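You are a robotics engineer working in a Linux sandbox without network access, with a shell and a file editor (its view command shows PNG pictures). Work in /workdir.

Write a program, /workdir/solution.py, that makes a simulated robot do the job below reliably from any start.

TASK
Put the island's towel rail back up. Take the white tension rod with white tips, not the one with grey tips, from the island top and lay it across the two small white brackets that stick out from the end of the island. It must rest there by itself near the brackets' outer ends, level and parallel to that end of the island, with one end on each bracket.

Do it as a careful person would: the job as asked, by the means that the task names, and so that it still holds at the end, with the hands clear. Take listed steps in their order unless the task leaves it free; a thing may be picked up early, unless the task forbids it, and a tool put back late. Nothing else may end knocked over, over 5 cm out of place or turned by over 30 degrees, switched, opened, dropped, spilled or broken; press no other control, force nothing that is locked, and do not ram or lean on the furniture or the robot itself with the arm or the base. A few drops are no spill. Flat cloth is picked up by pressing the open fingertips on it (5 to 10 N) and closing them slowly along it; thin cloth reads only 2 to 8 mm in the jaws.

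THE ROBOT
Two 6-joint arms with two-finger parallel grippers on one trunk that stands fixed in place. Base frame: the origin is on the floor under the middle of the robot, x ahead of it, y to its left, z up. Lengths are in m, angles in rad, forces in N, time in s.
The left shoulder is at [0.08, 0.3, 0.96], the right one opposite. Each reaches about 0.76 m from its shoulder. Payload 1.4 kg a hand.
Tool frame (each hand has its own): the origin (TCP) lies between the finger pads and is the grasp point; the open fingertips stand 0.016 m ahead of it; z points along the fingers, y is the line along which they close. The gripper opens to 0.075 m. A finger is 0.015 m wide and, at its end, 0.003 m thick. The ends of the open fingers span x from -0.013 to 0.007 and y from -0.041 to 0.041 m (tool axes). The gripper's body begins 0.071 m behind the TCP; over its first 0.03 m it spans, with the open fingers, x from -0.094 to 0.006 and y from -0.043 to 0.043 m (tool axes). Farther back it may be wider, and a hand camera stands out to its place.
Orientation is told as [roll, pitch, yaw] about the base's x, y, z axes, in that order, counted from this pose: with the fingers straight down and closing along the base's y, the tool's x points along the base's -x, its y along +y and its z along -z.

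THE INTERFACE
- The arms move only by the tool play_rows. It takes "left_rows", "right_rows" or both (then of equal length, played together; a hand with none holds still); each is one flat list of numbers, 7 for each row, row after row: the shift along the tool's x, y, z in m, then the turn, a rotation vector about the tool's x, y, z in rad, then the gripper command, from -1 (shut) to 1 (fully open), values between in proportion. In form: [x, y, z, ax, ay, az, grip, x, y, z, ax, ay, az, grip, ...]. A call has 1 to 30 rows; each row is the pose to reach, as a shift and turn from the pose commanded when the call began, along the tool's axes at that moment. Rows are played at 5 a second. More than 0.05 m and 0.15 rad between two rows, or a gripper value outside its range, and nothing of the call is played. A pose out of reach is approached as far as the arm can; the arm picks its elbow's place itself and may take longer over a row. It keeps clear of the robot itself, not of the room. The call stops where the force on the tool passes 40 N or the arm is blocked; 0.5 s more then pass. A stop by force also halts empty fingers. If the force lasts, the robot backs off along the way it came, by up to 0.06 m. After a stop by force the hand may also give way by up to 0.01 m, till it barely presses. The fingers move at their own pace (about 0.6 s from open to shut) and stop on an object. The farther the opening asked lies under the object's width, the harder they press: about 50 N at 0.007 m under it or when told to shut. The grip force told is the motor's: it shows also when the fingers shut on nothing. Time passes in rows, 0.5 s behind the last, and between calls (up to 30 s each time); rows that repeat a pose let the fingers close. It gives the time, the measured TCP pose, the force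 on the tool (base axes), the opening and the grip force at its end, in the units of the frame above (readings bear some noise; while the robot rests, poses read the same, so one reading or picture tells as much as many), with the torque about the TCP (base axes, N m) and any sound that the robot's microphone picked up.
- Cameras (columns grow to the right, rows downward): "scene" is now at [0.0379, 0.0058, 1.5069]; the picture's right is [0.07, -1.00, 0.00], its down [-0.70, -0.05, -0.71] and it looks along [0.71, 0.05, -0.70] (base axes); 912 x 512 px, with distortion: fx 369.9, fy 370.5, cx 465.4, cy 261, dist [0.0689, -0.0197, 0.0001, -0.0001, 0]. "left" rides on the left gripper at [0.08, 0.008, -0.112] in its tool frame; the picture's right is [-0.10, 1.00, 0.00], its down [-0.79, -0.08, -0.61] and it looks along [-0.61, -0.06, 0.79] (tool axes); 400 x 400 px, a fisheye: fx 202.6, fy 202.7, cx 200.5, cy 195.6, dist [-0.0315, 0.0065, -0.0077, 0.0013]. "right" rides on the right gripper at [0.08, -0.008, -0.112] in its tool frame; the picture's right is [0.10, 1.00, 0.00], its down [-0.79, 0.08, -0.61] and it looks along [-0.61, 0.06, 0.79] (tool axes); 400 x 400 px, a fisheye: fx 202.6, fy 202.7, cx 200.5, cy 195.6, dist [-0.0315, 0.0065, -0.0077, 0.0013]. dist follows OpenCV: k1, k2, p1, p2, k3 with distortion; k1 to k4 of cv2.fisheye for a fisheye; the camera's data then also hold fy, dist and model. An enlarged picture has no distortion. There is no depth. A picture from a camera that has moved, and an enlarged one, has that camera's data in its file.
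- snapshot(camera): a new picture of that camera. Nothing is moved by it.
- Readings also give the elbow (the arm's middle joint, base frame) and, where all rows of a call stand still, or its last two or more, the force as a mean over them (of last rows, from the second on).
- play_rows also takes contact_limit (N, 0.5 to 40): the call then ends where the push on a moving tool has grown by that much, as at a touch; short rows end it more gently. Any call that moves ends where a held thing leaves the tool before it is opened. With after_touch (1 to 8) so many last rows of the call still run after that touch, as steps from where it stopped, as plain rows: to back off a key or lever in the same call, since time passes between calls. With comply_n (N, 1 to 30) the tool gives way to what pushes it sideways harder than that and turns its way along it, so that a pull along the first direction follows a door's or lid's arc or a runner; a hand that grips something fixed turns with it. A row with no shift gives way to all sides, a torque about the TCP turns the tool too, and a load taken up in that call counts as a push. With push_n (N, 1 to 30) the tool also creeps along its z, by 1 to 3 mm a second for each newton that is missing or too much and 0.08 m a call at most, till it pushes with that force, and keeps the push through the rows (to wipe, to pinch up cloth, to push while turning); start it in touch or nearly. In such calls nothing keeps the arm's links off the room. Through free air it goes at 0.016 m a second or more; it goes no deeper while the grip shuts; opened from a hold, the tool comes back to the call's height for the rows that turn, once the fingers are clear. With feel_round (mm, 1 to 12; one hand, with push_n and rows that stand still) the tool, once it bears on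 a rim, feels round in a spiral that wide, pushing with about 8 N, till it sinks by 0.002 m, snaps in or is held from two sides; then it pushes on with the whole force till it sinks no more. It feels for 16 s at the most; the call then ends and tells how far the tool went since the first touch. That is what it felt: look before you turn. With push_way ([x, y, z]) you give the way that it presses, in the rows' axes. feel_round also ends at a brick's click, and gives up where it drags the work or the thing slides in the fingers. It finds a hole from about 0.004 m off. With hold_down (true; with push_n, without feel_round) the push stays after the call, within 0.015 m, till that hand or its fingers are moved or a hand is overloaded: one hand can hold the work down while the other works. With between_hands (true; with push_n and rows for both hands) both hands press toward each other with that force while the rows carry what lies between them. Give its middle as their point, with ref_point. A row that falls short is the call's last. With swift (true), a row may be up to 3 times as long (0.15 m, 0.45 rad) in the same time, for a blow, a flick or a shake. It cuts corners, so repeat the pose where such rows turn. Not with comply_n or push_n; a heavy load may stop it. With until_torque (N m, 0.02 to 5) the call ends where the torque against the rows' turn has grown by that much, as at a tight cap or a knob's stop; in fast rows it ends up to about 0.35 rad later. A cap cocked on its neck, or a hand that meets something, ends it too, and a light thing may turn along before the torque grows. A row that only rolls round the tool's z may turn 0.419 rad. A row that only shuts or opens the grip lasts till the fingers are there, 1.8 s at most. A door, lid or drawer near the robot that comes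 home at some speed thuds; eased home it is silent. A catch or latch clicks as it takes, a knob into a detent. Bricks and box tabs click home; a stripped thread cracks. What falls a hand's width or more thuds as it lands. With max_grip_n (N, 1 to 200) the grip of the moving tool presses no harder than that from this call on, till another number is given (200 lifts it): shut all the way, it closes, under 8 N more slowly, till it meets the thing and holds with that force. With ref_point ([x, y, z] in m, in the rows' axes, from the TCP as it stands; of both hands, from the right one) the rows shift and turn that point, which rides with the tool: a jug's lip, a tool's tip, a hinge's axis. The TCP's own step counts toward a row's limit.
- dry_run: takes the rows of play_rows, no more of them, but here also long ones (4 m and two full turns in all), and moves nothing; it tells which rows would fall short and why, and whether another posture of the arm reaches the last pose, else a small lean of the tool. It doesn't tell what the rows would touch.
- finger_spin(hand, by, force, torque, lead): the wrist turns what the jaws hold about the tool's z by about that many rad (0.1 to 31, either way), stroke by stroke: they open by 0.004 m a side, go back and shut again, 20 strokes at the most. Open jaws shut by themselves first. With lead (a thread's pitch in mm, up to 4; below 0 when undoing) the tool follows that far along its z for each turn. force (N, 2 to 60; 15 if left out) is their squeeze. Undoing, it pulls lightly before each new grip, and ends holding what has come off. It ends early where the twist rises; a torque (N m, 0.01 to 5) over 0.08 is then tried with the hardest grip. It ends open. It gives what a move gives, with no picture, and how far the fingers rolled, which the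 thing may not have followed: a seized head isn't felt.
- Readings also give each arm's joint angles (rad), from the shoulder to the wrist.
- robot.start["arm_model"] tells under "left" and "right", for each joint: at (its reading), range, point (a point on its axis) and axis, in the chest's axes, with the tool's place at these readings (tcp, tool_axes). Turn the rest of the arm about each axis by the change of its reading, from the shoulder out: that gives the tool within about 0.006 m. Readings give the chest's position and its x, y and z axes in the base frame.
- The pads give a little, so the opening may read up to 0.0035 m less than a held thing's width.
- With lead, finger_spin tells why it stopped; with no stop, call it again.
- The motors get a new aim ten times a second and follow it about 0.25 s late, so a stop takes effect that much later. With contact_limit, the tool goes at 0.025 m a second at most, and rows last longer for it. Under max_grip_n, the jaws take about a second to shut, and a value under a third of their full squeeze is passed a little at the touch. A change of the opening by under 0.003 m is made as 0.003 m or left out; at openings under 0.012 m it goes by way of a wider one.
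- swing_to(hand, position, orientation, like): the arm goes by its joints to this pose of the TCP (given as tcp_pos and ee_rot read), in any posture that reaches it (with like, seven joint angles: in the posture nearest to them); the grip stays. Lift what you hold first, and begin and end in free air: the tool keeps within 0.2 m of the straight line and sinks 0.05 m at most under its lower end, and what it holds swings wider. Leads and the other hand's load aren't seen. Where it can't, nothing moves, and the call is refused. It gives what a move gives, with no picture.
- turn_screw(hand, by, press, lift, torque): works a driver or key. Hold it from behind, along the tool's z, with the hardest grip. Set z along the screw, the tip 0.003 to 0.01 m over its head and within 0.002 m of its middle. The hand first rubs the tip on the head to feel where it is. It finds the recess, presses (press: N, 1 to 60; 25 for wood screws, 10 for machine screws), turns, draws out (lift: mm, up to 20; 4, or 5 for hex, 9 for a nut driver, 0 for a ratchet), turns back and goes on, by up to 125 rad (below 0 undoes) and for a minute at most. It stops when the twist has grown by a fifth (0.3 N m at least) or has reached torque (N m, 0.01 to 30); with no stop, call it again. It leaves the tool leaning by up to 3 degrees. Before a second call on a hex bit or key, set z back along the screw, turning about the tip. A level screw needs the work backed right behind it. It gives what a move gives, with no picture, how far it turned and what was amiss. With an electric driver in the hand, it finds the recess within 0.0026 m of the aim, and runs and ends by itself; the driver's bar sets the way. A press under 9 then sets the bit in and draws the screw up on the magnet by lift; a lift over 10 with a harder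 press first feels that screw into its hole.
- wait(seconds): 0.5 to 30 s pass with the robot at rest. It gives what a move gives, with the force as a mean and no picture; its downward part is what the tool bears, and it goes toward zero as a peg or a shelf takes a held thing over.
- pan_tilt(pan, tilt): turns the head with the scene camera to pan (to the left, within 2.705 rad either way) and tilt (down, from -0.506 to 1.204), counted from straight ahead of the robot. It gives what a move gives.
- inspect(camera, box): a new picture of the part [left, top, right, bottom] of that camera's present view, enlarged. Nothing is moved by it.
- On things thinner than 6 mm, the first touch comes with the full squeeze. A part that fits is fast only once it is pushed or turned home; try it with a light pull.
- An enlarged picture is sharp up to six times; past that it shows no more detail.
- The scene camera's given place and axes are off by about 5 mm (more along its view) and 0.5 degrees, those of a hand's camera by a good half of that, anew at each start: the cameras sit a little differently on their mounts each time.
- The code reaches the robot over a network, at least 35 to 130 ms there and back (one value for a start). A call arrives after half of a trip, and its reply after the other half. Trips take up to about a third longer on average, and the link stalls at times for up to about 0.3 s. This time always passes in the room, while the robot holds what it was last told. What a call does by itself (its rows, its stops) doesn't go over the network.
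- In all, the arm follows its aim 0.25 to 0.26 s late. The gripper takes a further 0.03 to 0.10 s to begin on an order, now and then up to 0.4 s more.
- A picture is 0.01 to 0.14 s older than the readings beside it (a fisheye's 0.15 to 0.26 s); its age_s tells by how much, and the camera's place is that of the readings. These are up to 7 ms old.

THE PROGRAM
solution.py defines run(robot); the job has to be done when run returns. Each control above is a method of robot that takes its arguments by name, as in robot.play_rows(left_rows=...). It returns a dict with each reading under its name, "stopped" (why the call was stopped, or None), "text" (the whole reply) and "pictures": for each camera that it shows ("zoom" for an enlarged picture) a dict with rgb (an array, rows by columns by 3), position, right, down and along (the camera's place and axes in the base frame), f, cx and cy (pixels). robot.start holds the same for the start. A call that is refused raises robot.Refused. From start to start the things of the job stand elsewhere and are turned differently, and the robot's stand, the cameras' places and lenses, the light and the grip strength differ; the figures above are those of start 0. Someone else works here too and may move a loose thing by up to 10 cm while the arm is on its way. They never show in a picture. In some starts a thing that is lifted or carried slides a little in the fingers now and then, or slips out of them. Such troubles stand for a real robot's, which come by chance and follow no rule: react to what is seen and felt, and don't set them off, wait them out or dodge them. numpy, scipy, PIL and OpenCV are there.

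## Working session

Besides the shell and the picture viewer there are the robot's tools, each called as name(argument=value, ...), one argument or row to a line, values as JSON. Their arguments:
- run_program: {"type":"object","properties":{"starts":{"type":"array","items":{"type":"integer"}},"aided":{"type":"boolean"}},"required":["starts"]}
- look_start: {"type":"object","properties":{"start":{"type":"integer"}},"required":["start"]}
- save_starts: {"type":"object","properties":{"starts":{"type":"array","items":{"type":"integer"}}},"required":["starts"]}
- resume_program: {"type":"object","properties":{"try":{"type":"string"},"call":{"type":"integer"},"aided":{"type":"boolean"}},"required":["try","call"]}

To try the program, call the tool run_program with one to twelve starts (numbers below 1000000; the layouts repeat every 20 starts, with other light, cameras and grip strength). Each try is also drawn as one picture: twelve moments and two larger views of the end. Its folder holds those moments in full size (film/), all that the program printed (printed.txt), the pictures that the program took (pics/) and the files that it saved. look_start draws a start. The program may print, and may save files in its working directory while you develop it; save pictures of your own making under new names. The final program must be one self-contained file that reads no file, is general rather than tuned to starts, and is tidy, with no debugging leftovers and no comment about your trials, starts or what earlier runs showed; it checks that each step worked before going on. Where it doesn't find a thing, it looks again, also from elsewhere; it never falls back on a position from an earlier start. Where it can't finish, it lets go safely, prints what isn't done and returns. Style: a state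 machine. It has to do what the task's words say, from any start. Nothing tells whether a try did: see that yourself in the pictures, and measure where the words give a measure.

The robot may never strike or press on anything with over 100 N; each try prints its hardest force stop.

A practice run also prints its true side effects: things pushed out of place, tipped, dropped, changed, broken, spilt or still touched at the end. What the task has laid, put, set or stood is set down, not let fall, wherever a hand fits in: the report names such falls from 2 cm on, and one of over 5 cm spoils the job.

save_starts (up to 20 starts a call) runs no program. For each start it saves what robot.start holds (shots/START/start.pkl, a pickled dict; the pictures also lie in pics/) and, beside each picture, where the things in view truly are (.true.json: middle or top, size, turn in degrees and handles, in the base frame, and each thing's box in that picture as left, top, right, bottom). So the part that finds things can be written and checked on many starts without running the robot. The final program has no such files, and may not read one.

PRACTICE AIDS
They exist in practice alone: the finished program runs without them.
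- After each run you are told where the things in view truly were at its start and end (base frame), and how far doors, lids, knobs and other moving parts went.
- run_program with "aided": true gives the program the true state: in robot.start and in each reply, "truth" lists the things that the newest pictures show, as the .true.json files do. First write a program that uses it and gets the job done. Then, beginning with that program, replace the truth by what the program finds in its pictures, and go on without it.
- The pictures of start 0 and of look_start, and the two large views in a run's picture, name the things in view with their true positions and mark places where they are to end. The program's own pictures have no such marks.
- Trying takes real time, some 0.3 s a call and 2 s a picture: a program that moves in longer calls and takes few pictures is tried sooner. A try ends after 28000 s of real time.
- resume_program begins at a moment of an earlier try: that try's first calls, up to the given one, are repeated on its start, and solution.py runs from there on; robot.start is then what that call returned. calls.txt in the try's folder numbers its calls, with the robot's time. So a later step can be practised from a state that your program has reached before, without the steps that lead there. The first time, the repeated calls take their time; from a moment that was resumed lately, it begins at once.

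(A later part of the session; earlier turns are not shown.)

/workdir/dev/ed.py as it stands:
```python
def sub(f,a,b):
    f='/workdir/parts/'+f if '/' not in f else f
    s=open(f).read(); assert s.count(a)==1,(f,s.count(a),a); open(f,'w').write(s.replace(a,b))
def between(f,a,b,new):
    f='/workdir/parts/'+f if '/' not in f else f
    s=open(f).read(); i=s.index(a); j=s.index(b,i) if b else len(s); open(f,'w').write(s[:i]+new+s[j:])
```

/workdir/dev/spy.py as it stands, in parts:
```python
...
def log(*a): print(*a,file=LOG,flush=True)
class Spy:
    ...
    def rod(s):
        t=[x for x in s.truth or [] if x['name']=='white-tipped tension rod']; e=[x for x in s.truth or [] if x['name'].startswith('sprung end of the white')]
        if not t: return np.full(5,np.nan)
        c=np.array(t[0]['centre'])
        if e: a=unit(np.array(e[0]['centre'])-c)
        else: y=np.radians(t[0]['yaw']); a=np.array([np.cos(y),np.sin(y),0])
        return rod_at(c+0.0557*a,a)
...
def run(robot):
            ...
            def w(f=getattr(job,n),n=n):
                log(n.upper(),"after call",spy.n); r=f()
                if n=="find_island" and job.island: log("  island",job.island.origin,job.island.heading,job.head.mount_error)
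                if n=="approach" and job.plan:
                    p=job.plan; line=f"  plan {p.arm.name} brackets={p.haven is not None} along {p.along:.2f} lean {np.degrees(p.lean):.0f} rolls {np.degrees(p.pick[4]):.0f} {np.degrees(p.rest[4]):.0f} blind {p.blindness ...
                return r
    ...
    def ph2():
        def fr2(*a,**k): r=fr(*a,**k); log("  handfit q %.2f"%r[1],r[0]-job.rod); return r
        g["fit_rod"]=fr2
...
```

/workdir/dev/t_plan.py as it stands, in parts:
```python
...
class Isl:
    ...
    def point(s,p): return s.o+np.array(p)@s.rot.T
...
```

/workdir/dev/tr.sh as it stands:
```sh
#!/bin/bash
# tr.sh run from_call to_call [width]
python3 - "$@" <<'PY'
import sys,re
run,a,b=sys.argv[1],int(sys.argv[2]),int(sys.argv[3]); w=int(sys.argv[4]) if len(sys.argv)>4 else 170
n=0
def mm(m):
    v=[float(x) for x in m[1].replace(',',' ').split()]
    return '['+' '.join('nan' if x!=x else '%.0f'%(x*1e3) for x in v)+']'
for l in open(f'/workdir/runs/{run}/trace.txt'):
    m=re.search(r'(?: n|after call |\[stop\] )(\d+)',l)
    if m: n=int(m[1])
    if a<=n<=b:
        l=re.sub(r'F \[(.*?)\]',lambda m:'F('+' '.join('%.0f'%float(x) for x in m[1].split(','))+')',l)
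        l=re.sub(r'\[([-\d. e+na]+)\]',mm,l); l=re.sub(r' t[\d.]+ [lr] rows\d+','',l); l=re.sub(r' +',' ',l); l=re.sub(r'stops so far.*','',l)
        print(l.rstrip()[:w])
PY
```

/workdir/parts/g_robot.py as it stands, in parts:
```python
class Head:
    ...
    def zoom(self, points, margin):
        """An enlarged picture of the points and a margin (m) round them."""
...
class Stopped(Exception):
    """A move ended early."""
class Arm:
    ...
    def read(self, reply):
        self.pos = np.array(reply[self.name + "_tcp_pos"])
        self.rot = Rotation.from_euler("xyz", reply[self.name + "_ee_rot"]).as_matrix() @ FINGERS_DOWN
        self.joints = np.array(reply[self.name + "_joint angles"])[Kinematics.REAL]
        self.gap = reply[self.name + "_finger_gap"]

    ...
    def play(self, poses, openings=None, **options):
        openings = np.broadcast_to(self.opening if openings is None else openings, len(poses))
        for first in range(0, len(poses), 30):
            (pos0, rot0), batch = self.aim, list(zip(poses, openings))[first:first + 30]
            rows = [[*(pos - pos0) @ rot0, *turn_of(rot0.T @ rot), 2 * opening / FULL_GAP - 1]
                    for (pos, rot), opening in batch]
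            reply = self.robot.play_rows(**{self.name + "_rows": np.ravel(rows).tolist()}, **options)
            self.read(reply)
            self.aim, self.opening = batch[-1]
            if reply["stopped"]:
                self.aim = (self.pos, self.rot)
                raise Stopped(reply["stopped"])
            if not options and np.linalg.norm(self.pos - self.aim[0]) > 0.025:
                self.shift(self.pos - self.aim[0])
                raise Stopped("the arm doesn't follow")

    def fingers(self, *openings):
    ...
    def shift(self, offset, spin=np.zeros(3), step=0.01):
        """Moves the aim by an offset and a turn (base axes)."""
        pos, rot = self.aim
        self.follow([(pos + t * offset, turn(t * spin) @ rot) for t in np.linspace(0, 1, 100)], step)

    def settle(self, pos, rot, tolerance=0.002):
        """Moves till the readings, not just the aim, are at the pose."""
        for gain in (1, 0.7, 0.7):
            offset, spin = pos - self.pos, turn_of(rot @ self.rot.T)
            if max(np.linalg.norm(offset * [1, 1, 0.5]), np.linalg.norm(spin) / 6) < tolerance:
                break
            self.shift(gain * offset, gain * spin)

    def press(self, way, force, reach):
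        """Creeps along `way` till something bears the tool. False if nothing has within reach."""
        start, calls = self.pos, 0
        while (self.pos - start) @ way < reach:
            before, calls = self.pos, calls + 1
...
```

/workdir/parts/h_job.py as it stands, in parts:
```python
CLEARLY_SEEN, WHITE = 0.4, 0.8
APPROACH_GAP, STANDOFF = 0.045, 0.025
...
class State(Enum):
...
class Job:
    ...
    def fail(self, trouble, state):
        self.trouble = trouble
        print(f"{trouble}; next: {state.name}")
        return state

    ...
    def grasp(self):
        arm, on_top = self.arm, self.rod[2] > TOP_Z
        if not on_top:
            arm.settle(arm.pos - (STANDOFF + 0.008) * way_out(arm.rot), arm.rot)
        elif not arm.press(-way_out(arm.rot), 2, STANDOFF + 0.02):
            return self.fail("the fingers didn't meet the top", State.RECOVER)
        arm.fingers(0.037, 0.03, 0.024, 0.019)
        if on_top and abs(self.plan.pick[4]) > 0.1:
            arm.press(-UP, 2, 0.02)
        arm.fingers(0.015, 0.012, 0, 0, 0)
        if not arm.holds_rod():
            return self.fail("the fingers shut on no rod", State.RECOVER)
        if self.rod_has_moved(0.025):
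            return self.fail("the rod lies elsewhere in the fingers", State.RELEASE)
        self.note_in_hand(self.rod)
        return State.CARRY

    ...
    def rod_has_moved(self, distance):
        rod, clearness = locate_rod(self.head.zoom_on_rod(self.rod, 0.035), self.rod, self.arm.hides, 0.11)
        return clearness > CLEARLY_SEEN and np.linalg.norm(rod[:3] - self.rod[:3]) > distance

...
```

View /workdir/view/m.png

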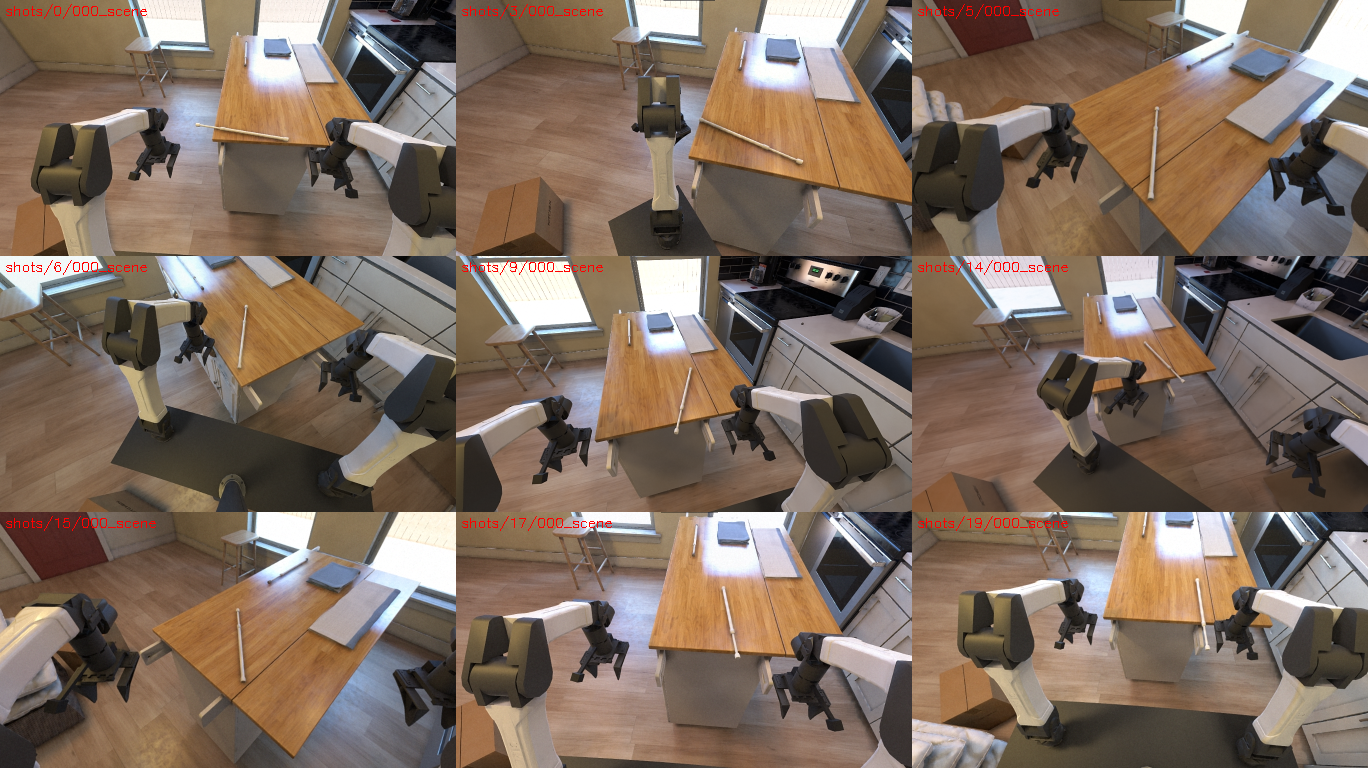

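```bash
cd /workdir && grep -n "FAIL" -B3 runs/011_start17/trace.txt | cut -c1-220; python3 dev/t_rec.py 011_start15 26 35
```

```text
20-  n20 t29.4 r rows2      pos [ 0.5621 -0.1182  0.9592] F [5.2, 2.3, 2.5] gap 0.0449 rod [ 0.6665 -0.1187  0.93   -3.0562  0.    ] | along 0.1040 near [ 0.0115 -0.0119  0.0258] ax [ 0.9122 -0.0053 -0.4096] 
21-  n21 t30.4 r rows2      pos [ 0.5619 -0.1184  0.9623] F [-1.5, -1.3, -2.2] gap 0.0449 rod [ 0.6665 -0.1187  0.93   -3.0562  0.    ] | along 0.1042 near [ 0.0129 -0.012   0.0286] ax [ 0.9114 -0.0052 -0.4115] 
22-  handfit q 0.27 [-0.0056 -0.0134  0.0094 -0.1303  0.0593]
23:FAIL the rod is no longer where it was
--
111-  n96 t134.7 r rows4 push pos [ 0.4287 -0.1045  0.9049] F [1.1, 0.1, 4.5] gap 0.011 rod [ 0.4271 -0.0637  0.885  -1.5336  0.    ] | along 0.0409 near [0.012  0.0002 0.0159] ax [ 0.7967 -0.0434 -0.6028] 
112-  locate_rod n98 q 0.53 fit-guess [-0.0066 -0.0042  0.      0.0322  0.    ] fit-true [ 0.0041  0.0058 -0.0017 -0.0046  0.    ] ends [-0.0864  0.1971 -0.0735 -0.2031]
113-  n99 t136.8 r rows3      pos [ 0.4258 -0.1055  0.9099] F [-3.9, 0.2, -1.2] gap 0.011 rod [ 0.4241 -0.0647  0.8893 -1.5336  0.0053] | along 0.0410 near [0.0123 0.     0.0163] ax [ 0.7968 -0.0404 -0.6029] 
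114:FAIL the rod isn't in its place yet
26 0.5173550593099208 [ 0.0219  0.0045 -0.0011 -0.0023 -0.0024]
35 0.5080859126692469 [-0.0974  0.0046 -0.0008 -0.002  -0.0024]
```

View /workdir/view/m.png

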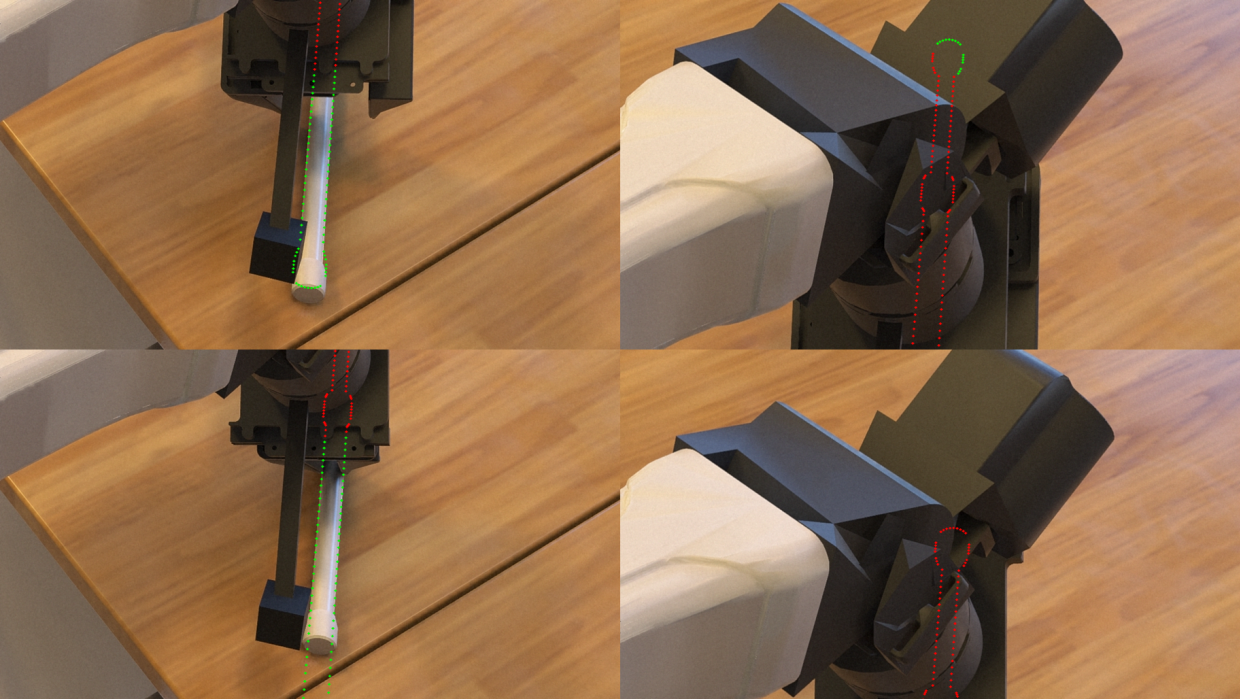

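```bash
cd /workdir && cat > /tmp/e.py <<'EOF'
exec(open('/workdir/dev/ed.py').read())
sub('g_robot.py','''            if not options and np.linalg.norm(self.pos - self.aim[0]) > 0.025:
                self.shift(self.pos - self.aim[0])
                raise Stopped("the arm doesn't follow")
''','')
sub('g_robot.py','''            self.shift(gain * offset, gain * spin)

''','''            self.shift(gain * offset, gain * spin)
            if np.linalg.norm(pos - self.pos) > max(0.02, 0.8 * np.linalg.norm(offset)):
                self.shift(-gain * offset, -gain * spin)
                raise Stopped("something is in the way")

''')
sub('h_job.py','''        if self.rod_has_moved(0.025):
            return self.fail("the rod lies elsewhere in the fingers", State.RELEASE)
''','''        self.rod_has_moved(0.025)
''')
sub('h_job.py','CLEARLY_SEEN, WHITE = 0.4, 0.8','CLEARLY_SEEN, WHITE = 0.33, 0.8')
sub('/workdir/dev/spy.py','''log("  handfit q %.2f"%r[1],r[0]-job.rod); return r''','''log("  handfit q %.2f"%r[1],r[0]-job.rod); REC.append(dict(name="hand",n=spy.n,guess=job.rod,fit=r[0],q=r[1],true=spy.rod(),mount=np.zeros(6),island=None,arm=(job.arm.name,job.arm.joints,job.arm.pos,job.arm.rot),plan=(job.plan.along,job.plan.lean,job.plan.facing,job.plan.pick))); return r''')
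sub('/workdir/dev/spy.py','''                if n=="approach" and job.plan:''','''                if n=="find_island" and job.island: job.head.zoom(job.island.point([[0.7,0.13,.93],[1.3,0.13,.93]]),0.05)
                if n=="grasp": REC.append(dict(name="grasped",n=spy.n,ok=r is State.CARRY,true=spy.rod(),arm=(job.arm.name,job.arm.joints,job.arm.pos,job.arm.rot)))
                if n=="approach" and job.plan:''')
EOF
python3 /tmp/e.py && bash dev/build.sh dev/spy.py && cat dev/summ.py dev/slides.py
```

```text
import sys,glob,re
for d in sorted(glob.glob(f'/workdir/runs/{sys.argv[1]}_start*'),key=lambda d:int(d.split('start')[1])):
    L=open(d+'/trace.txt').read().split('\n')
    st=' '.join(l.split()[0][:2]+l.split()[0].split('_')[-1][:1].lower() for l in L if re.match(r'[A-Z_]+ after',l))
    qs=[float(l.split()[3]) for l in L if 'locate_rod' in l]
    last=[l for l in L if 'locate_rod' in l][-4:]
    last=max(last,key=lambda l:float(l.split()[3]))
    print(d.split('/')[-1],st,'| final q',last.split()[3],last[last.index('ends'):])
import sys,glob,re,numpy as np
np.set_printoptions(precision=1,suppress=True,linewidth=200)
num=lambda s:np.array([float(x) for x in s.replace(',',' ').split()])
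for d in sorted(glob.glob(f'/workdir/runs/{sys.argv[1]}_start*'),key=lambda d:int(d.split('start')[1])):
    st=None; prev=None; out=[]; first=False; prod=None
    for l in open(d+'/trace.txt'):
        m=re.match(r'([A-Z_]+) after',l)
        if m: 
            if m[1]=='ALIGN' and st=='CARRY': first=True
            st=m[1]
        if first and 'locate_rod' in l:
            g=num(re.search(r'fit-guess \[(.*?)\]',l)[1]); t=num(re.search(r'fit-true \[(.*?)\]',l)[1]); out.append(f"1st align d {g[:2]*1e3} h {g[3]:.3f} zerr {t[2]*1e3:.0f} sl {t[4]:.3f} q{l.split()[3]}"); first=False
        m=re.search(r'n(\d+) t.*gap ([\d.]+) rod \[(.*?)\] \| along (\S+) near \[(.*?)\] ax \[(.*?)\]',l)
        if m:
            gap=float(m[2]); cur=np.r_[float(m[4]),num(m[5]),num(m[6])]; rod=num(m[3])
            if st in('APPROACH','CLEAR_VIEW') and prod is not None and np.linalg.norm(rod[:3]-prod[:3])>0.008: out.append(f"MOVED n{m[1]} {st} {(rod-prod)[:3]*1e3} {np.degrees(rod[3]-prod[3]):.0f}deg")
            prod=rod
            if gap<0.014:
                if prev is not None and (abs(cur[:4]-prev[:4]).max()>0.004 or abs(cur[4:]-prev[4:]).max()>0.05): out.append(f"slide n{m[1]} {st} {(cur-prev)[:4]*1e3} ax {(cur-prev)[4:]*100} gap {gap}")
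                prev=cur
            else: prev=None
    print(d.split('/')[-1],'\n     '.join(out[:8]))
```

run_program(
  starts=[20,21,22,23,24,25,26,27,28,29],
  aided=true,
)

```text
start 20: the program ran to its end; ended at 81 s after 64 calls; force stops 0; side effects: none; picture: runs/012_start20/film.png
truly, at the start (base frame, m): white-tipped tension rod middle [0.588, -0.046, 0.93], turned 81.0 degrees; sprung end of the white-tipped tension rod middle [0.618, 0.14, 0.93], slid to -0.0 (shut 0.0, open 0.05)
truly, at the end (base frame, m): white-tipped tension rod middle [0.485, -0.165, 0.885], turned 90.0 degrees
truly, parts that move: sprung end of the white-tipped tension rod slides from 0 (shut) to 50 (open) mm: -0 at the start, -0 to -0 on the way, -0 at the end; right island drawer slides from 0 (shut) to 300 (open) mm: 0 at the start, 0 to 0 on the way, 0 at the end
  plan right brackets=True along -0.08 lean 35 rolls -18 0 blind 0.22
The rod rests on both brackets, near their outer ends.

start 21: the program ran to its end; ended at 78 s after 63 calls; force stops 0; side effects: none; picture: runs/012_start21/film.png
truly, at the start (base frame, m): white-tipped tension rod middle [0.611, 0.007, 0.93], turned 122.0 degrees; sprung end of the white-tipped tension rod middle [0.511, 0.166, 0.93], slid to -0.0 (shut 0.0, open 0.05)
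truly, at the end (base frame, m): white-tipped tension rod middle [0.438, -0.116, 0.885], turned 90.0 degrees
truly, parts that move: sprung end of the white-tipped tension rod slides from 0 (shut) to 50 (open) mm: -0 at the start, -0 to -0 on the way, -0 at the end; right island drawer slides from 0 (shut) to 300 (open) mm: 0 at the start, 0 to 0 on the way, 0 at the end
  plan left brackets=True along 0.02 lean 35 rolls 5 0 blind 0.17
The rod rests on both brackets, near their outer ends.

start 22: the program ran to its end; ended at 86 s after 66 calls; force stops 0; side effects: none; picture: runs/012_start22/film.png
truly, at the start (base frame, m): white-tipped tension rod middle [0.645, 0.088, 0.93], turned 128.0 degrees; sprung end of the white-tipped tension rod middle [0.529, 0.237, 0.93], slid to -0.0 (shut 0.0, open 0.05)
truly, at the end (base frame, m): white-tipped tension rod middle [0.385, -0.068, 0.885], turned 90.0 degrees
truly, parts that move: sprung end of the white-tipped tension rod slides from 0 (shut) to 50 (open) mm: -0 at the start, -0 to -0 on the way, -0 at the end; right island drawer slides from 0 (shut) to 300 (open) mm: 0 at the start, 0 to 0 on the way, 0 at the end
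  plan left brackets=True along 0.02 lean 35 rolls 10 0 blind 0.17
The rod rests on both brackets, near their outer ends.

start 23: the program ran to its end; ended at 87 s after 74 calls; force stops 0; side effects: none; picture: runs/012_start23/film.png
truly, at the start (base frame, m): white-tipped tension rod middle [0.431, 0.487, 0.93], turned -64.0 degrees; right island drawer middle [0.573, 0.6, 0.784], slid to 0.0 (shut 0.0, open 0.3); sprung end of the white-tipped tension rod middle [0.513, 0.318, 0.93], slid to -0.0 (shut 0.0, open 0.05)
truly, at the end (base frame, m): white-tipped tension rod middle [0.312, 0.302, 0.885], turned -45.0 degrees
truly, parts that move: right island drawer slides from 0 (shut) to 300 (open) mm: 0 at the start, 0 to 0 on the way, 0 at the end; sprung end of the white-tipped tension rod slides from 0 (shut) to 50 (open) mm: -0 at the start, -0 to -0 on the way, -0 at the end
  plan left brackets=True along -0.02 lean 15 rolls 2 0 blind 0.11
the rod isn't in its place yet; next: ALIGN
The rod rests on both brackets, near their outer ends.

start 24: the program ran to its end; ended at 79 s after 64 calls; force stops 0; side effects: none; picture: runs/012_start24/film.png
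truly, at the start (base frame, m): white-tipped tension rod middle [0.507, 0.53, 0.93], turned -56.0 degrees; sprung end of the white-tipped tension rod middle [0.613, 0.375, 0.93], slid to -0.0 (shut 0.0, open 0.05)
truly, at the end (base frame, m): white-tipped tension rod middle [0.311, 0.307, 0.885], turned -45.0 degrees
truly, parts that move: sprung end of the white-tipped tension rod slides from 0 (shut) to 50 (open) mm: -0 at the start, -0 to -0 on the way, -0 at the end; right island drawer slides from 0 (shut) to 300 (open) mm: 0 at the start, 0 to 0 on the way, 0 at the end
  plan left brackets=True along -0.02 lean 15 rolls 12 0 blind 0.11
The rod rests on both brackets, near their outer ends.

start 25: the program ran to its end; ended at 268 s after 260 calls; force stops 0; side effects: none; picture: runs/012_start25/film.png
truly, at the start (base frame, m): white-tipped tension rod middle [0.466, 0.008, 0.93], turned -1.0 degrees; sprung end of the white-tipped tension rod middle [0.655, 0.005, 0.93], slid to -0.0 (shut 0.0, open 0.05)
truly, at the end (base frame, m): white-tipped tension rod middle [0.506, 0.168, 0.93], turned 42.0 degrees
truly, parts that move: sprung end of the white-tipped tension rod slides from 0 (shut) to 50 (open) mm: -0 at the start, -0 to -0 on the way, -0 at the end
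  plan left brackets=True along -0.02 lean 25 rolls -12 8 blind 0.50
the rod isn't in its place yet; next: ALIGN
the brackets don't bear the rod; next: ALIGN
the rod isn't in its place yet; next: ALIGN
the rod isn't in its place yet; next: ALIGN
the brackets don't bear the rod; next: ALIGN
the brackets don't bear the rod; next: ALIGN
the brackets don't bear the rod; next: ALIGN
the rod isn't in its place yet; next: ALIGN
the brackets don't bear the rod; next: ALIGN
the brackets don't bear the rod; next: ALIGN
the brackets don't bear the rod; next: ALIGN
the brackets don't bear the rod; next: ALIGN
Not done: the rod doesn't rest in its place on the brackets, since the brackets don't bear the rod.

start 26: the program ran to its end; ended at 83 s after 63 calls; force stops 0; side effects: none; picture: runs/012_start26/film.png
truly, at the start (base frame, m): white-tipped tension rod middle [0.522, 0.11, 0.93], turned 9.0 degrees; right island drawer middle [0.644, 0.176, 0.784], slid to 0.0 (shut 0.0, open 0.3); sprung end of the white-tipped tension rod middle [0.708, 0.14, 0.93], slid to -0.0 (shut 0.0, open 0.05)
truly, at the end (base frame, m): white-tipped tension rod middle [0.378, -0.124, 0.885], turned -45.0 degrees
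truly, parts that move: right island drawer slides from 0 (shut) to 300 (open) mm: 0 at the start, 0 to 0 on the way, 0 at the end; sprung end of the white-tipped tension rod slides from 0 (shut) to 50 (open) mm: -0 at the start, -0 to -0 on the way, -0 at the end
  plan left brackets=True along -0.02 lean 35 rolls 0 0 blind 0.22
The rod rests on both brackets, near their outer ends.

start 27: the program ran to its end; ended at 136 s after 94 calls; force stops 0; side effects: none; picture: runs/012_start27/film.png
truly, at the start (base frame, m): white-tipped tension rod middle [0.544, -0.055, 0.93], turned 94.0 degrees; sprung end of the white-tipped tension rod middle [0.531, 0.132, 0.93], slid to -0.0 (shut 0.0, open 0.05)
truly, at the end (base frame, m): white-tipped tension rod middle [0.381, -0.117, 0.885], turned 90.0 degrees
truly, parts that move: sprung end of the white-tipped tension rod slides from 0 (shut) to 50 (open) mm: -0 at the start, -0 to -0 on the way, -0 at the end; right island drawer slides from 0 (shut) to 300 (open) mm: 0 at the start, 0 to 0 on the way, 0 at the end
  plan right brackets=True along -0.04 lean -10 rolls 15 0 blind 0.22
a move was cut short (something is in the way); next: RECOVER
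  plan left brackets=True along 0.02 lean 35 rolls 12 0 blind 0.17
The rod rests on both brackets, near their outer ends.

start 28: the program ran to its end; ended at 137 s after 116 calls; force stops 0; side effects: none; picture: runs/012_start28/film.png
truly, at the start (base frame, m): white-tipped tension rod middle [0.428, 0.506, 0.929], turned -45.0 degrees; right island drawer middle [0.573, 0.6, 0.784], slid to 0.0 (shut 0.0, open 0.3)
truly, at the end (base frame, m): white-tipped tension rod middle [0.313, 0.305, 0.885], turned -45.0 degrees
truly, parts that move: right island drawer slides from 0 (shut) to 300 (open) mm: 0 at the start, 0 to 0 on the way, 0 at the end; sprung end of the white-tipped tension rod slides from 0 (shut) to 50 (open) mm: -0 at the start, -0 to -0 on the way, -0 at the end
the rod is no longer where it was; next: CLEAR_VIEW
  plan left brackets=True along -0.02 lean 15 rolls 2 0 blind 0.11
the rod is no longer where it was; next: CLEAR_VIEW
  plan left brackets=True along -0.02 lean 15 rolls 2 0 blind 0.11
the rod is no longer where it was; next: CLEAR_VIEW
  plan left brackets=True along -0.02 lean 15 rolls 2 0 blind 0.11
  plan left brackets=True along -0.02 lean 15 rolls 2 0 blind 0.11
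the rod isn't in its place yet; next: ALIGN
The rod rests on both brackets, near their outer ends.

start 29: the program ran to its end; ended at 95 s after 74 calls; force stops 0; side effects: none; picture: runs/012_start29/film.png
truly, at the start (base frame, m): white-tipped tension rod middle [0.64, -0.161, 0.93], turned 158.0 degrees; sprung end of the white-tipped tension rod middle [0.466, -0.089, 0.93], slid to -0.0 (shut 0.0, open 0.05)
truly, at the end (base frame, m): white-tipped tension rod middle [0.384, 0.048, 0.885], turned -90.0 degrees
truly, parts that move: sprung end of the white-tipped tension rod slides from 0 (shut) to 50 (open) mm: -0 at the start, -0 to -0 on the way, -0 at the end; right island drawer slides from 0 (shut) to 300 (open) mm: 0 at the start, 0 to 0 on the way, 0 at the end
  plan right brackets=True along 0.00 lean 35 rolls 5 0 blind 0.17
the rod isn't in its place yet; next: ALIGN
The rod rests on both brackets, near their outer ends.
```

run_program(
  starts=[30,31,32,33,34,35,36,37,38,39],
  aided=true,
)

```text
start 30: the program ran to its end; ended at 84 s after 68 calls; force stops 0; side effects: none; picture: runs/013_start30/film.png
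truly, at the start (base frame, m): white-tipped tension rod middle [0.654, -0.094, 0.93], turned -134.0 degrees; sprung end of the white-tipped tension rod middle [0.522, -0.229, 0.93], slid to -0.0 (shut 0.0, open 0.05)
truly, at the end (base frame, m): white-tipped tension rod middle [0.483, -0.055, 0.885], turned -90.0 degrees
truly, parts that move: sprung end of the white-tipped tension rod slides from 0 (shut) to 50 (open) mm: -0 at the start, -0 to -0 on the way, -0 at the end; right island drawer slides from 0 (shut) to 300 (open) mm: 0 at the start, 0 to 0 on the way, 0 at the end
  plan right brackets=True along 0.02 lean 35 rolls -10 0 blind 0.17
The rod rests on both brackets, near their outer ends.

start 31: the program ran to its end; ended at 84 s after 64 calls; force stops 0; side effects: none; picture: runs/013_start31/film.png
truly, at the start (base frame, m): white-tipped tension rod middle [0.588, -0.076, 0.93], turned -118.0 degrees; sprung end of the white-tipped tension rod middle [0.499, -0.242, 0.93], slid to -0.0 (shut 0.0, open 0.05)
truly, at the end (base frame, m): white-tipped tension rod middle [0.385, 0.048, 0.885], turned -90.0 degrees
truly, parts that move: sprung end of the white-tipped tension rod slides from 0 (shut) to 50 (open) mm: -0 at the start, -0 to -0 on the way, -0 at the end; right island drawer slides from 0 (shut) to 300 (open) mm: 0 at the start, 0 to 0 on the way, 0 at the end
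  plan right brackets=True along 0.00 lean 35 rolls -2 0 blind 0.17
The rod rests on both brackets, near their outer ends.

start 32: the program ran to its end; ended at 98 s after 85 calls; force stops 0; side effects: none; picture: runs/013_start32/film.png
truly, at the start (base frame, m): white-tipped tension rod middle [0.619, -0.075, 0.93], turned -140.0 degrees; sprung end of the white-tipped tension rod middle [0.476, -0.197, 0.93], slid to -0.0 (shut 0.0, open 0.05)
truly, at the end (base frame, m): white-tipped tension rod middle [0.438, -0.003, 0.885], turned -90.0 degrees
truly, parts that move: sprung end of the white-tipped tension rod slides from 0 (shut) to 50 (open) mm: -0 at the start, -0 to -0 on the way, -0 at the end; right island drawer slides from 0 (shut) to 300 (open) mm: 0 at the start, 0 to 0 on the way, 0 at the end
  plan right brackets=True along 0.02 lean 30 rolls -5 0 blind 0.17
the rod isn't in its place yet; next: ALIGN
The rod rests on both brackets, near their outer ends.

start 33: the program ran to its end; ended at 84 s after 64 calls; force stops 0; side effects: none; picture: runs/013_start33/film.png
truly, at the start (base frame, m): white-tipped tension rod middle [0.591, 0.176, 0.929], turned -46.0 degrees; right island drawer middle [0.644, 0.176, 0.784], slid to 0.0 (shut 0.0, open 0.3); sprung end of the white-tipped tension rod middle [0.722, 0.041, 0.93], slid to -0.0 (shut 0.0, open 0.05)
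truly, at the end (base frame, m): white-tipped tension rod middle [0.379, -0.124, 0.885], turned -45.0 degrees
truly, parts that move: right island drawer slides from 0 (shut) to 300 (open) mm: 0 at the start, 0 to 0 on the way, 0 at the end; sprung end of the white-tipped tension rod slides from 0 (shut) to 50 (open) mm: -0 at the start, -0 to -0 on the way, -0 at the end; sprung end of the grey-tipped tension rod slides from 0 (shut) to 50 (open) mm: -0 at the start, -0 to -0 on the way, -0 at the end
  plan left brackets=True along -0.08 lean 30 rolls 2 -8 blind 0.17
The rod rests on both brackets, near their outer ends.

start 34: the program ran to its end; ended at 100 s after 75 calls; force stops 0; side effects: none; picture: runs/013_start34/film.png
truly, at the start (base frame, m): white-tipped tension rod middle [0.697, 0.353, 0.93], turned -120.0 degrees; sprung end of the white-tipped tension rod middle [0.604, 0.19, 0.93], slid to -0.0 (shut 0.0, open 0.05)
truly, at the end (base frame, m): white-tipped tension rod middle [0.426, 0.263, 0.885], turned 135.0 degrees; sprung end of the white-tipped tension rod middle [0.292, 0.396, 0.885], slid to -0.0 (shut 0.0, open 0.05)
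truly, parts that move: sprung end of the white-tipped tension rod slides from 0 (shut) to 50 (open) mm: -0 at the start, -0 to -0 on the way, -0 at the end; right island drawer slides from 0 (shut) to 300 (open) mm: 0 at the start, 0 to 0 on the way, 0 at the end
  plan left brackets=True along 0.04 lean 35 rolls -22 0 blind 0.17
the rod isn't in its place yet; next: ALIGN
The rod rests on both brackets, near their outer ends.

start 35: the program ran to its end; ended at 83 s after 68 calls; force stops 0; side effects: none; picture: runs/013_start35/film.png
truly, at the start (base frame, m): white-tipped tension rod middle [0.56, -0.041, 0.93], turned 1.0 degrees
truly, at the end (base frame, m): white-tipped tension rod middle [0.435, 0.182, 0.885], turned 45.0 degrees
truly, parts that move: sprung end of the white-tipped tension rod slides from 0 (shut) to 50 (open) mm: -0 at the start, -0 to -0 on the way, -0 at the end
  plan right brackets=True along -0.10 lean 35 rolls 0 8 blind 0.22
The rod rests on both brackets, near their outer ends.

start 36: the program ran to its end; ended at 80 s after 59 calls; force stops 0; side effects: none; picture: runs/013_start36/film.png
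truly, at the start (base frame, m): white-tipped tension rod middle [0.586, -0.258, 0.93], turned 44.0 degrees
truly, at the end (base frame, m): white-tipped tension rod middle [0.385, -0.114, 0.885], turned 89.0 degrees
truly, parts that move: sprung end of the white-tipped tension rod slides from 0 (shut) to 50 (open) mm: -0 at the start, -0 to -0 on the way, -0 at the end; right island drawer slides from 0 (shut) to 300 (open) mm: 0 at the start, 0 to 0 on the way, 0 at the end
  plan right brackets=True along -0.02 lean 35 rolls -7 0 blind 0.17
The rod rests on both brackets, near their outer ends.

start 37: the program ran to its end; ended at 140 s after 109 calls; force stops 0; side effects: none; picture: runs/013_start37/film.png
truly, at the start (base frame, m): white-tipped tension rod middle [0.722, -0.114, 0.93], turned -175.0 degrees; sprung end of the white-tipped tension rod middle [0.535, -0.13, 0.93], slid to -0.0 (shut 0.0, open 0.05)
truly, at the end (base frame, m): white-tipped tension rod middle [0.437, -0.005, 0.885], turned -90.0 degrees
truly, parts that move: sprung end of the white-tipped tension rod slides from 0 (shut) to 50 (open) mm: -0 at the start, -0 to -0 on the way, -0 at the end; right island drawer slides from 0 (shut) to 300 (open) mm: 0 at the start, 0 to 0 on the way, 0 at the end
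  plan right brackets=False along 0.11 lean 30 rolls 0 0 blind 0.67
  plan right brackets=True along 0.04 lean 35 rolls 7 0 blind 0.22
the rod isn't in its place yet; next: ALIGN
The rod rests on both brackets, near their outer ends.

start 38: the program ran to its end; ended at 99 s after 79 calls; force stops 0; side effects: none; picture: runs/013_start38/film.png
truly, at the start (base frame, m): white-tipped tension rod middle [0.579, 0.045, 0.93], turned -27.0 degrees
truly, at the end (base frame, m): white-tipped tension rod middle [0.382, -0.004, 0.885], turned -90.0 degrees
truly, parts that move: sprung end of the white-tipped tension rod slides from 0 (shut) to 50 (open) mm: -0 at the start, -0 to -0 on the way, -0 at the end; right island drawer slides from 0 (shut) to 300 (open) mm: 0 at the start, 0 to 0 on the way, 0 at the end
  plan left brackets=True along -0.08 lean 35 rolls 0 0 blind 0.17
the rod isn't in its place yet; next: ALIGN
The rod rests on both brackets, near their outer ends.

start 39: the program ran to its end; ended at 85 s after 63 calls; force stops 0; side effects: none; picture: runs/013_start39/film.png
truly, at the start (base frame, m): white-tipped tension rod middle [0.622, -0.199, 0.929], turned -179.0 degrees; sprung end of the white-tipped tension rod middle [0.434, -0.202, 0.928], slid to -0.0 (shut 0.0, open 0.05)
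truly, at the end (base frame, m): white-tipped tension rod middle [0.435, 0.047, 0.885], turned -90.0 degrees
truly, parts that move: sprung end of the white-tipped tension rod slides from 0 (shut) to 50 (open) mm: -0 at the start, -0 to -0 on the way, -0 at the end; right island drawer slides from 0 (shut) to 300 (open) mm: 0 at the start, 0 to 0 on the way, 0 at the end
  plan right brackets=True along 0.02 lean 25 rolls 0 0 blind 0.11
The rod rests on both brackets, near their outer ends.
```

```bash
cd /workdir && python3 dev/slides.py 012; python3 dev/slides.py 013; echo; bash dev/tr.sh 012_start25 38 100 170 | grep -v push
```

```text
012_start20 1st align d [6.  0.5] h -0.011 zerr 1 sl 0.002 q0.57
012_start21 1st align d [-5.5 -1. ] h -0.003 zerr -1 sl 0.001 q0.52
012_start22 1st align d [0.4 1.9] h 0.001 zerr -0 sl -0.008 q0.57
012_start23 1st align d [-0.9  4.3] h -0.046 zerr -1 sl 0.048 q0.59
012_start24 1st align d [3.5 2. ] h 0.001 zerr 1 sl -0.009 q0.56
012_start25 1st align d [ 3.  -6.2] h -0.018 zerr -2 sl 0.004 q0.52
012_start26 slide n35 CARRY [-6.3  0.9  1.   1.3] ax [0.4 1.9 0.6] gap 0.0114
     1st align d [6.  1.6] h 0.011 zerr 2 sl 0.008 q0.64
012_start27 slide n35 CARRY [ 1.7 -0.8 -5.8  3. ] ax [-0.2  0.6  0.9] gap 0.011
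     1st align d [4.6 4.2] h 0.006 zerr 0 sl -0.005 q0.49
012_start28 1st align d [ 0.1 -3.5] h -0.025 zerr -1 sl 0.022 q0.57
012_start29 slide n35 CARRY [-7.9 -0.4  4.9  0.2] ax [1.1 0.7 1.6] gap 0.0108
     1st align d [-15.5  -3.8] h 0.005 zerr -0 sl 0.021 q0.55
013_start30 1st align d [ 6.8 -4.4] h -0.011 zerr -1 sl 0.005 q0.53
013_start31 1st align d [-1.4  3. ] h 0.008 zerr 0 sl -0.009 q0.62
013_start32 slide n38 CARRY [ 4.3  1.5 -4.   1.8] ax [-2.   0.3 -3. ] gap 0.0108
     1st align d [ 0.  -5.5] h 0.020 zerr 2 sl -0.032 q0.52
013_start33 slide n35 CARRY [2.6 0.7 6.9 1. ] ax [-0.3  0.9 -0.6] gap 0.0108
     slide n36 CARRY [-0.4  0.3  4.1  0.3] ax [0.  0.4 0. ] gap 0.0108
     1st align d [3. 7.] h 0.009 zerr 2 sl -0.014 q0.67
013_start34 slide n38 CARRY [-1.4 -2.2 -5.4 -2.3] ax [2.4 0.7 3.4] gap 0.0108
     1st align d [-19.8 -18.9] h 0.027 zerr 5 sl 0.053 q0.53
013_start35 slide n36 CARRY [ 6.5  0.7 -1.7  0.3] ax [0.8 0.  1.1] gap 0.0108
     1st align d [-10.6 -12.9] h -0.012 zerr -0 sl 0.002 q0.59
013_start36 1st align d [ 1.6 -2.4] h -0.006 zerr -2 sl -0.001 q0.51
013_start37 slide n34 CARRY [12.7 -1.5 -8.7 -0.7] ax [1.3 0.5 2.1] gap 0.007
     slide n65 CARRY [-6.2  1.2  0.6  1.3] ax [-0.4 -0.  -0.5] gap 0.0108
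     slide n67 CARRY [15.7 -4.7 34.2 -6.7] ax [ 3.2 -1.5  4.8] gap 0.0108
     slide n68 CARRY [ -7.2  -1.6 -22.6  -1.2] ax [-0.8  1.3 -1.4] gap 0.0108
     1st align d [14.2  7.7] h -0.043 zerr -10 sl 0.037 q0.51
013_start38 1st align d [0.1 6.2] h 0.002 zerr -1 sl -0.004 q0.54
013_start39 1st align d [-3.4 11.7] h 0.023 zerr 3 sl -0.003 q0.60

 n38 pos [509 4 977] F(-4 3 -2) gap 0.011 rod [521 0 967 -32 -5] | along -0.0118 near [5 -1 9] ax [-888 -43 457]
 n39 pos [542 195 978] F(-3 2 -1) gap 0.011 rod [549 200 970 714 -43] | along -0.0090 near [4 0 8] ax [-887 -54 459]
 n40 pos [468 269 950] F(-0 -0 -2) gap 0.011 rod [473 276 942 733 -64] | along -0.0089 near [4 1 7] ax [-887 -50 458]
ALIGN after call 40
 n41 pos [471 275 921] F(2 0 -1) gap 0.011 rod [476 284 913 767 -11] | along -0.0101 near [3 1 7] ax [-886 -49 461]
 n42 pos [471 274 920] F(4 -0 -1) gap 0.011 rod [477 284 913 766 -5] | along -0.0110 near [4 2 7] ax [-886 -45 461]
 locate_rod n44 q 0.52 fit-guess [3 -6 -0 -18 0] fit-true [7 0 -2 -4 4] ends [-73 -202 -66 198]
 n45 pos [469 277 920] F(3 -1 -0) gap 0.011 rod [475 284 913 774 0] | along -0.0089 near [3 0 6] ax [-889 -49 456]
 n46 pos [467 278 920] F(-3 0 -2) gap 0.011 rod [473 286 913 774 0] | along -0.0091 near [4 0 7] ax [-888 -51 458]
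 n47 pos [468 278 921] F(-7 2 -2) gap 0.011 rod [474 286 915 778 0] | along -0.0092 near [3 1 6] ax [-887 -50 460]
 locate_rod n49 q 0.51 fit-guess [0 -2 -0 -6 -0] fit-true [8 1 -3 -6 4] ends [-75 -202 -72 198]
SET_DOWN after call 49
 locate_rod n56 q 0.37 fit-guess [4 1 -0 -11 0] fit-true [12 2 -2 -14 0] ends [-72 -196 -66 205]
 n57 pos [469 279 898] F(-3 -0 -2) gap 0.011 rod [475 286 891 785 -5] | along -0.0092 near [3 -0 6] ax [-881 -46 471]
FAIL the rod isn't in its place yet
ALIGN after call 57
 n58 pos [465 280 900] F(1 -0 -3) gap 0.011 rod [470 287 892 800 -16] | along -0.0087 near [4 0 6] ax [-880 -50 472]
 n59 pos [465 279 908] F(5 -2 -2) gap 0.011 rod [470 288 900 808 0] | along -0.0103 near [4 1 7] ax [-880 -44 473]
 locate_rod n61 q 0.46 fit-guess [-6 -1 -0 15 0] fit-true [5 -0 -1 -9 2] ends [-74 -205 -81 195]
 n62 pos [466 281 908] F(-4 1 -2) gap 0.011 rod [471 288 901 785 5] | along -0.0089 near [3 0 6] ax [-883 -51 467]
 n63 pos [470 281 911] F(-5 1 -0) gap 0.011 rod [475 288 904 785 5] | along -0.0091 near [3 1 6] ax [-880 -52 473]
 n64 pos [471 282 908] F(-4 1 -0) gap 0.011 rod [477 289 901 778 5] | along -0.0094 near [3 0 6] ax [-881 -53 470]
 locate_rod n66 q 0.42 fit-guess [2 -0 -0 -7 0] fit-true [7 1 -2 -6 -0] ends [-75 -198 -72 202]
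SET_DOWN after call 66
 locate_rod n71 q 0.21 fit-guess [-5 11 -0 69 0] fit-true [2 12 -2 61 0] ends [-70 -190 -94 209]
 n72 pos [472 282 917] F(0 -0 -3) gap 0.011 rod [478 290 909 778 -16] | along -0.0097 near [4 0 7] ax [-875 -52 482]
FAIL the brackets don't bear the rod
ALIGN after call 72
 n73 pos [470 281 932] F(0 1 -2) gap 0.011 rod [475 290 924 785 -16] | along -0.0108 near [4 2 7] ax [-875 -50 482]
 locate_rod n75 q 0.52 fit-guess [-2 0 0 13 -0] fit-true [5 -1 -1 1 13] ends [-74 -201 -77 199]
SET_DOWN after call 75
 locate_rod n83 q 0.36 fit-guess [7 2 0 -15 0] fit-true [12 2 -2 -12 0] ends [-70 -192 -70 208]
 n84 pos [470 282 896] F(-4 1 -2) gap 0.011 rod [475 290 888 797 -11] | along -0.0095 near [4 1 6] ax [-874 -48 484]
FAIL the rod isn't in its place yet
ALIGN after call 84
 n85 pos [465 279 902] F(1 0 -1) gap 0.011 rod [471 288 894 797 -11] | along -0.0106 near [4 1 7] ax [-875 -43 482]
 n86 pos [466 278 905] F(3 -0 -2) gap 0.011 rod [471 287 899 793 -5] | along -0.0105 near [3 2 6] ax [-874 -46 483]
 n87 pos [465 278 907] F(4 -2 -1) gap 0.011 rod [471 287 899 800 5] | along -0.0106 near [4 1 7] ax [-874 -44 484]
 locate_rod n89 q 0.44 fit-guess [-6 -1 -0 12 0] fit-true [6 0 -1 -7 1] ends [-74 -205 -79 195]
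 n90 pos [466 280 908] F(-3 0 -1) gap 0.011 rod [471 287 901 785 0] | along -0.0093 near [3 1 6] ax [-872 -50 486]
 n91 pos [469 279 910] F(-4 1 -0) gap 0.011 rod [474 286 903 785 5] | along -0.0088 near [3 0 6] ax [-873 -51 486]
 n92 pos [472 280 910] F(-2 0 -0) gap 0.011 rod [478 288 903 778 5] | along -0.0094 near [3 1 6] ax [-874 -50 484]
 locate_rod n94 q 0.42 fit-guess [10 -5 -0 -60 -0] fit-true [16 -3 -2 -62 2] ends [-76 -194 -50 206]
 n95 pos [461 283 899] F(5 -2 -1) gap 0.011 rod [467 290 891 830 -11] | along -0.0092 near [4 0 6] ax [-874 -56 482]
 n96 pos [460 283 902] F(4 -2 -0) gap 0.011 rod [465 290 895 838 -5] | along -0.0092 near [4 -0 6] ax [-875 -50 481]
 n97 pos [458 283 903] F(6 -1 -0) gap 0.011 rod [463 292 896 842 -11] | along -0.0098 near [3 1 6] ax [-873 -51 486]
 locate_rod n99 q 0.41 fit-guess [-0 -0 -0 -1 0] fit-true [16 -3 -1 -62 3] ends [-76 -202 -76 198]
SET_DOWN after call 99
```

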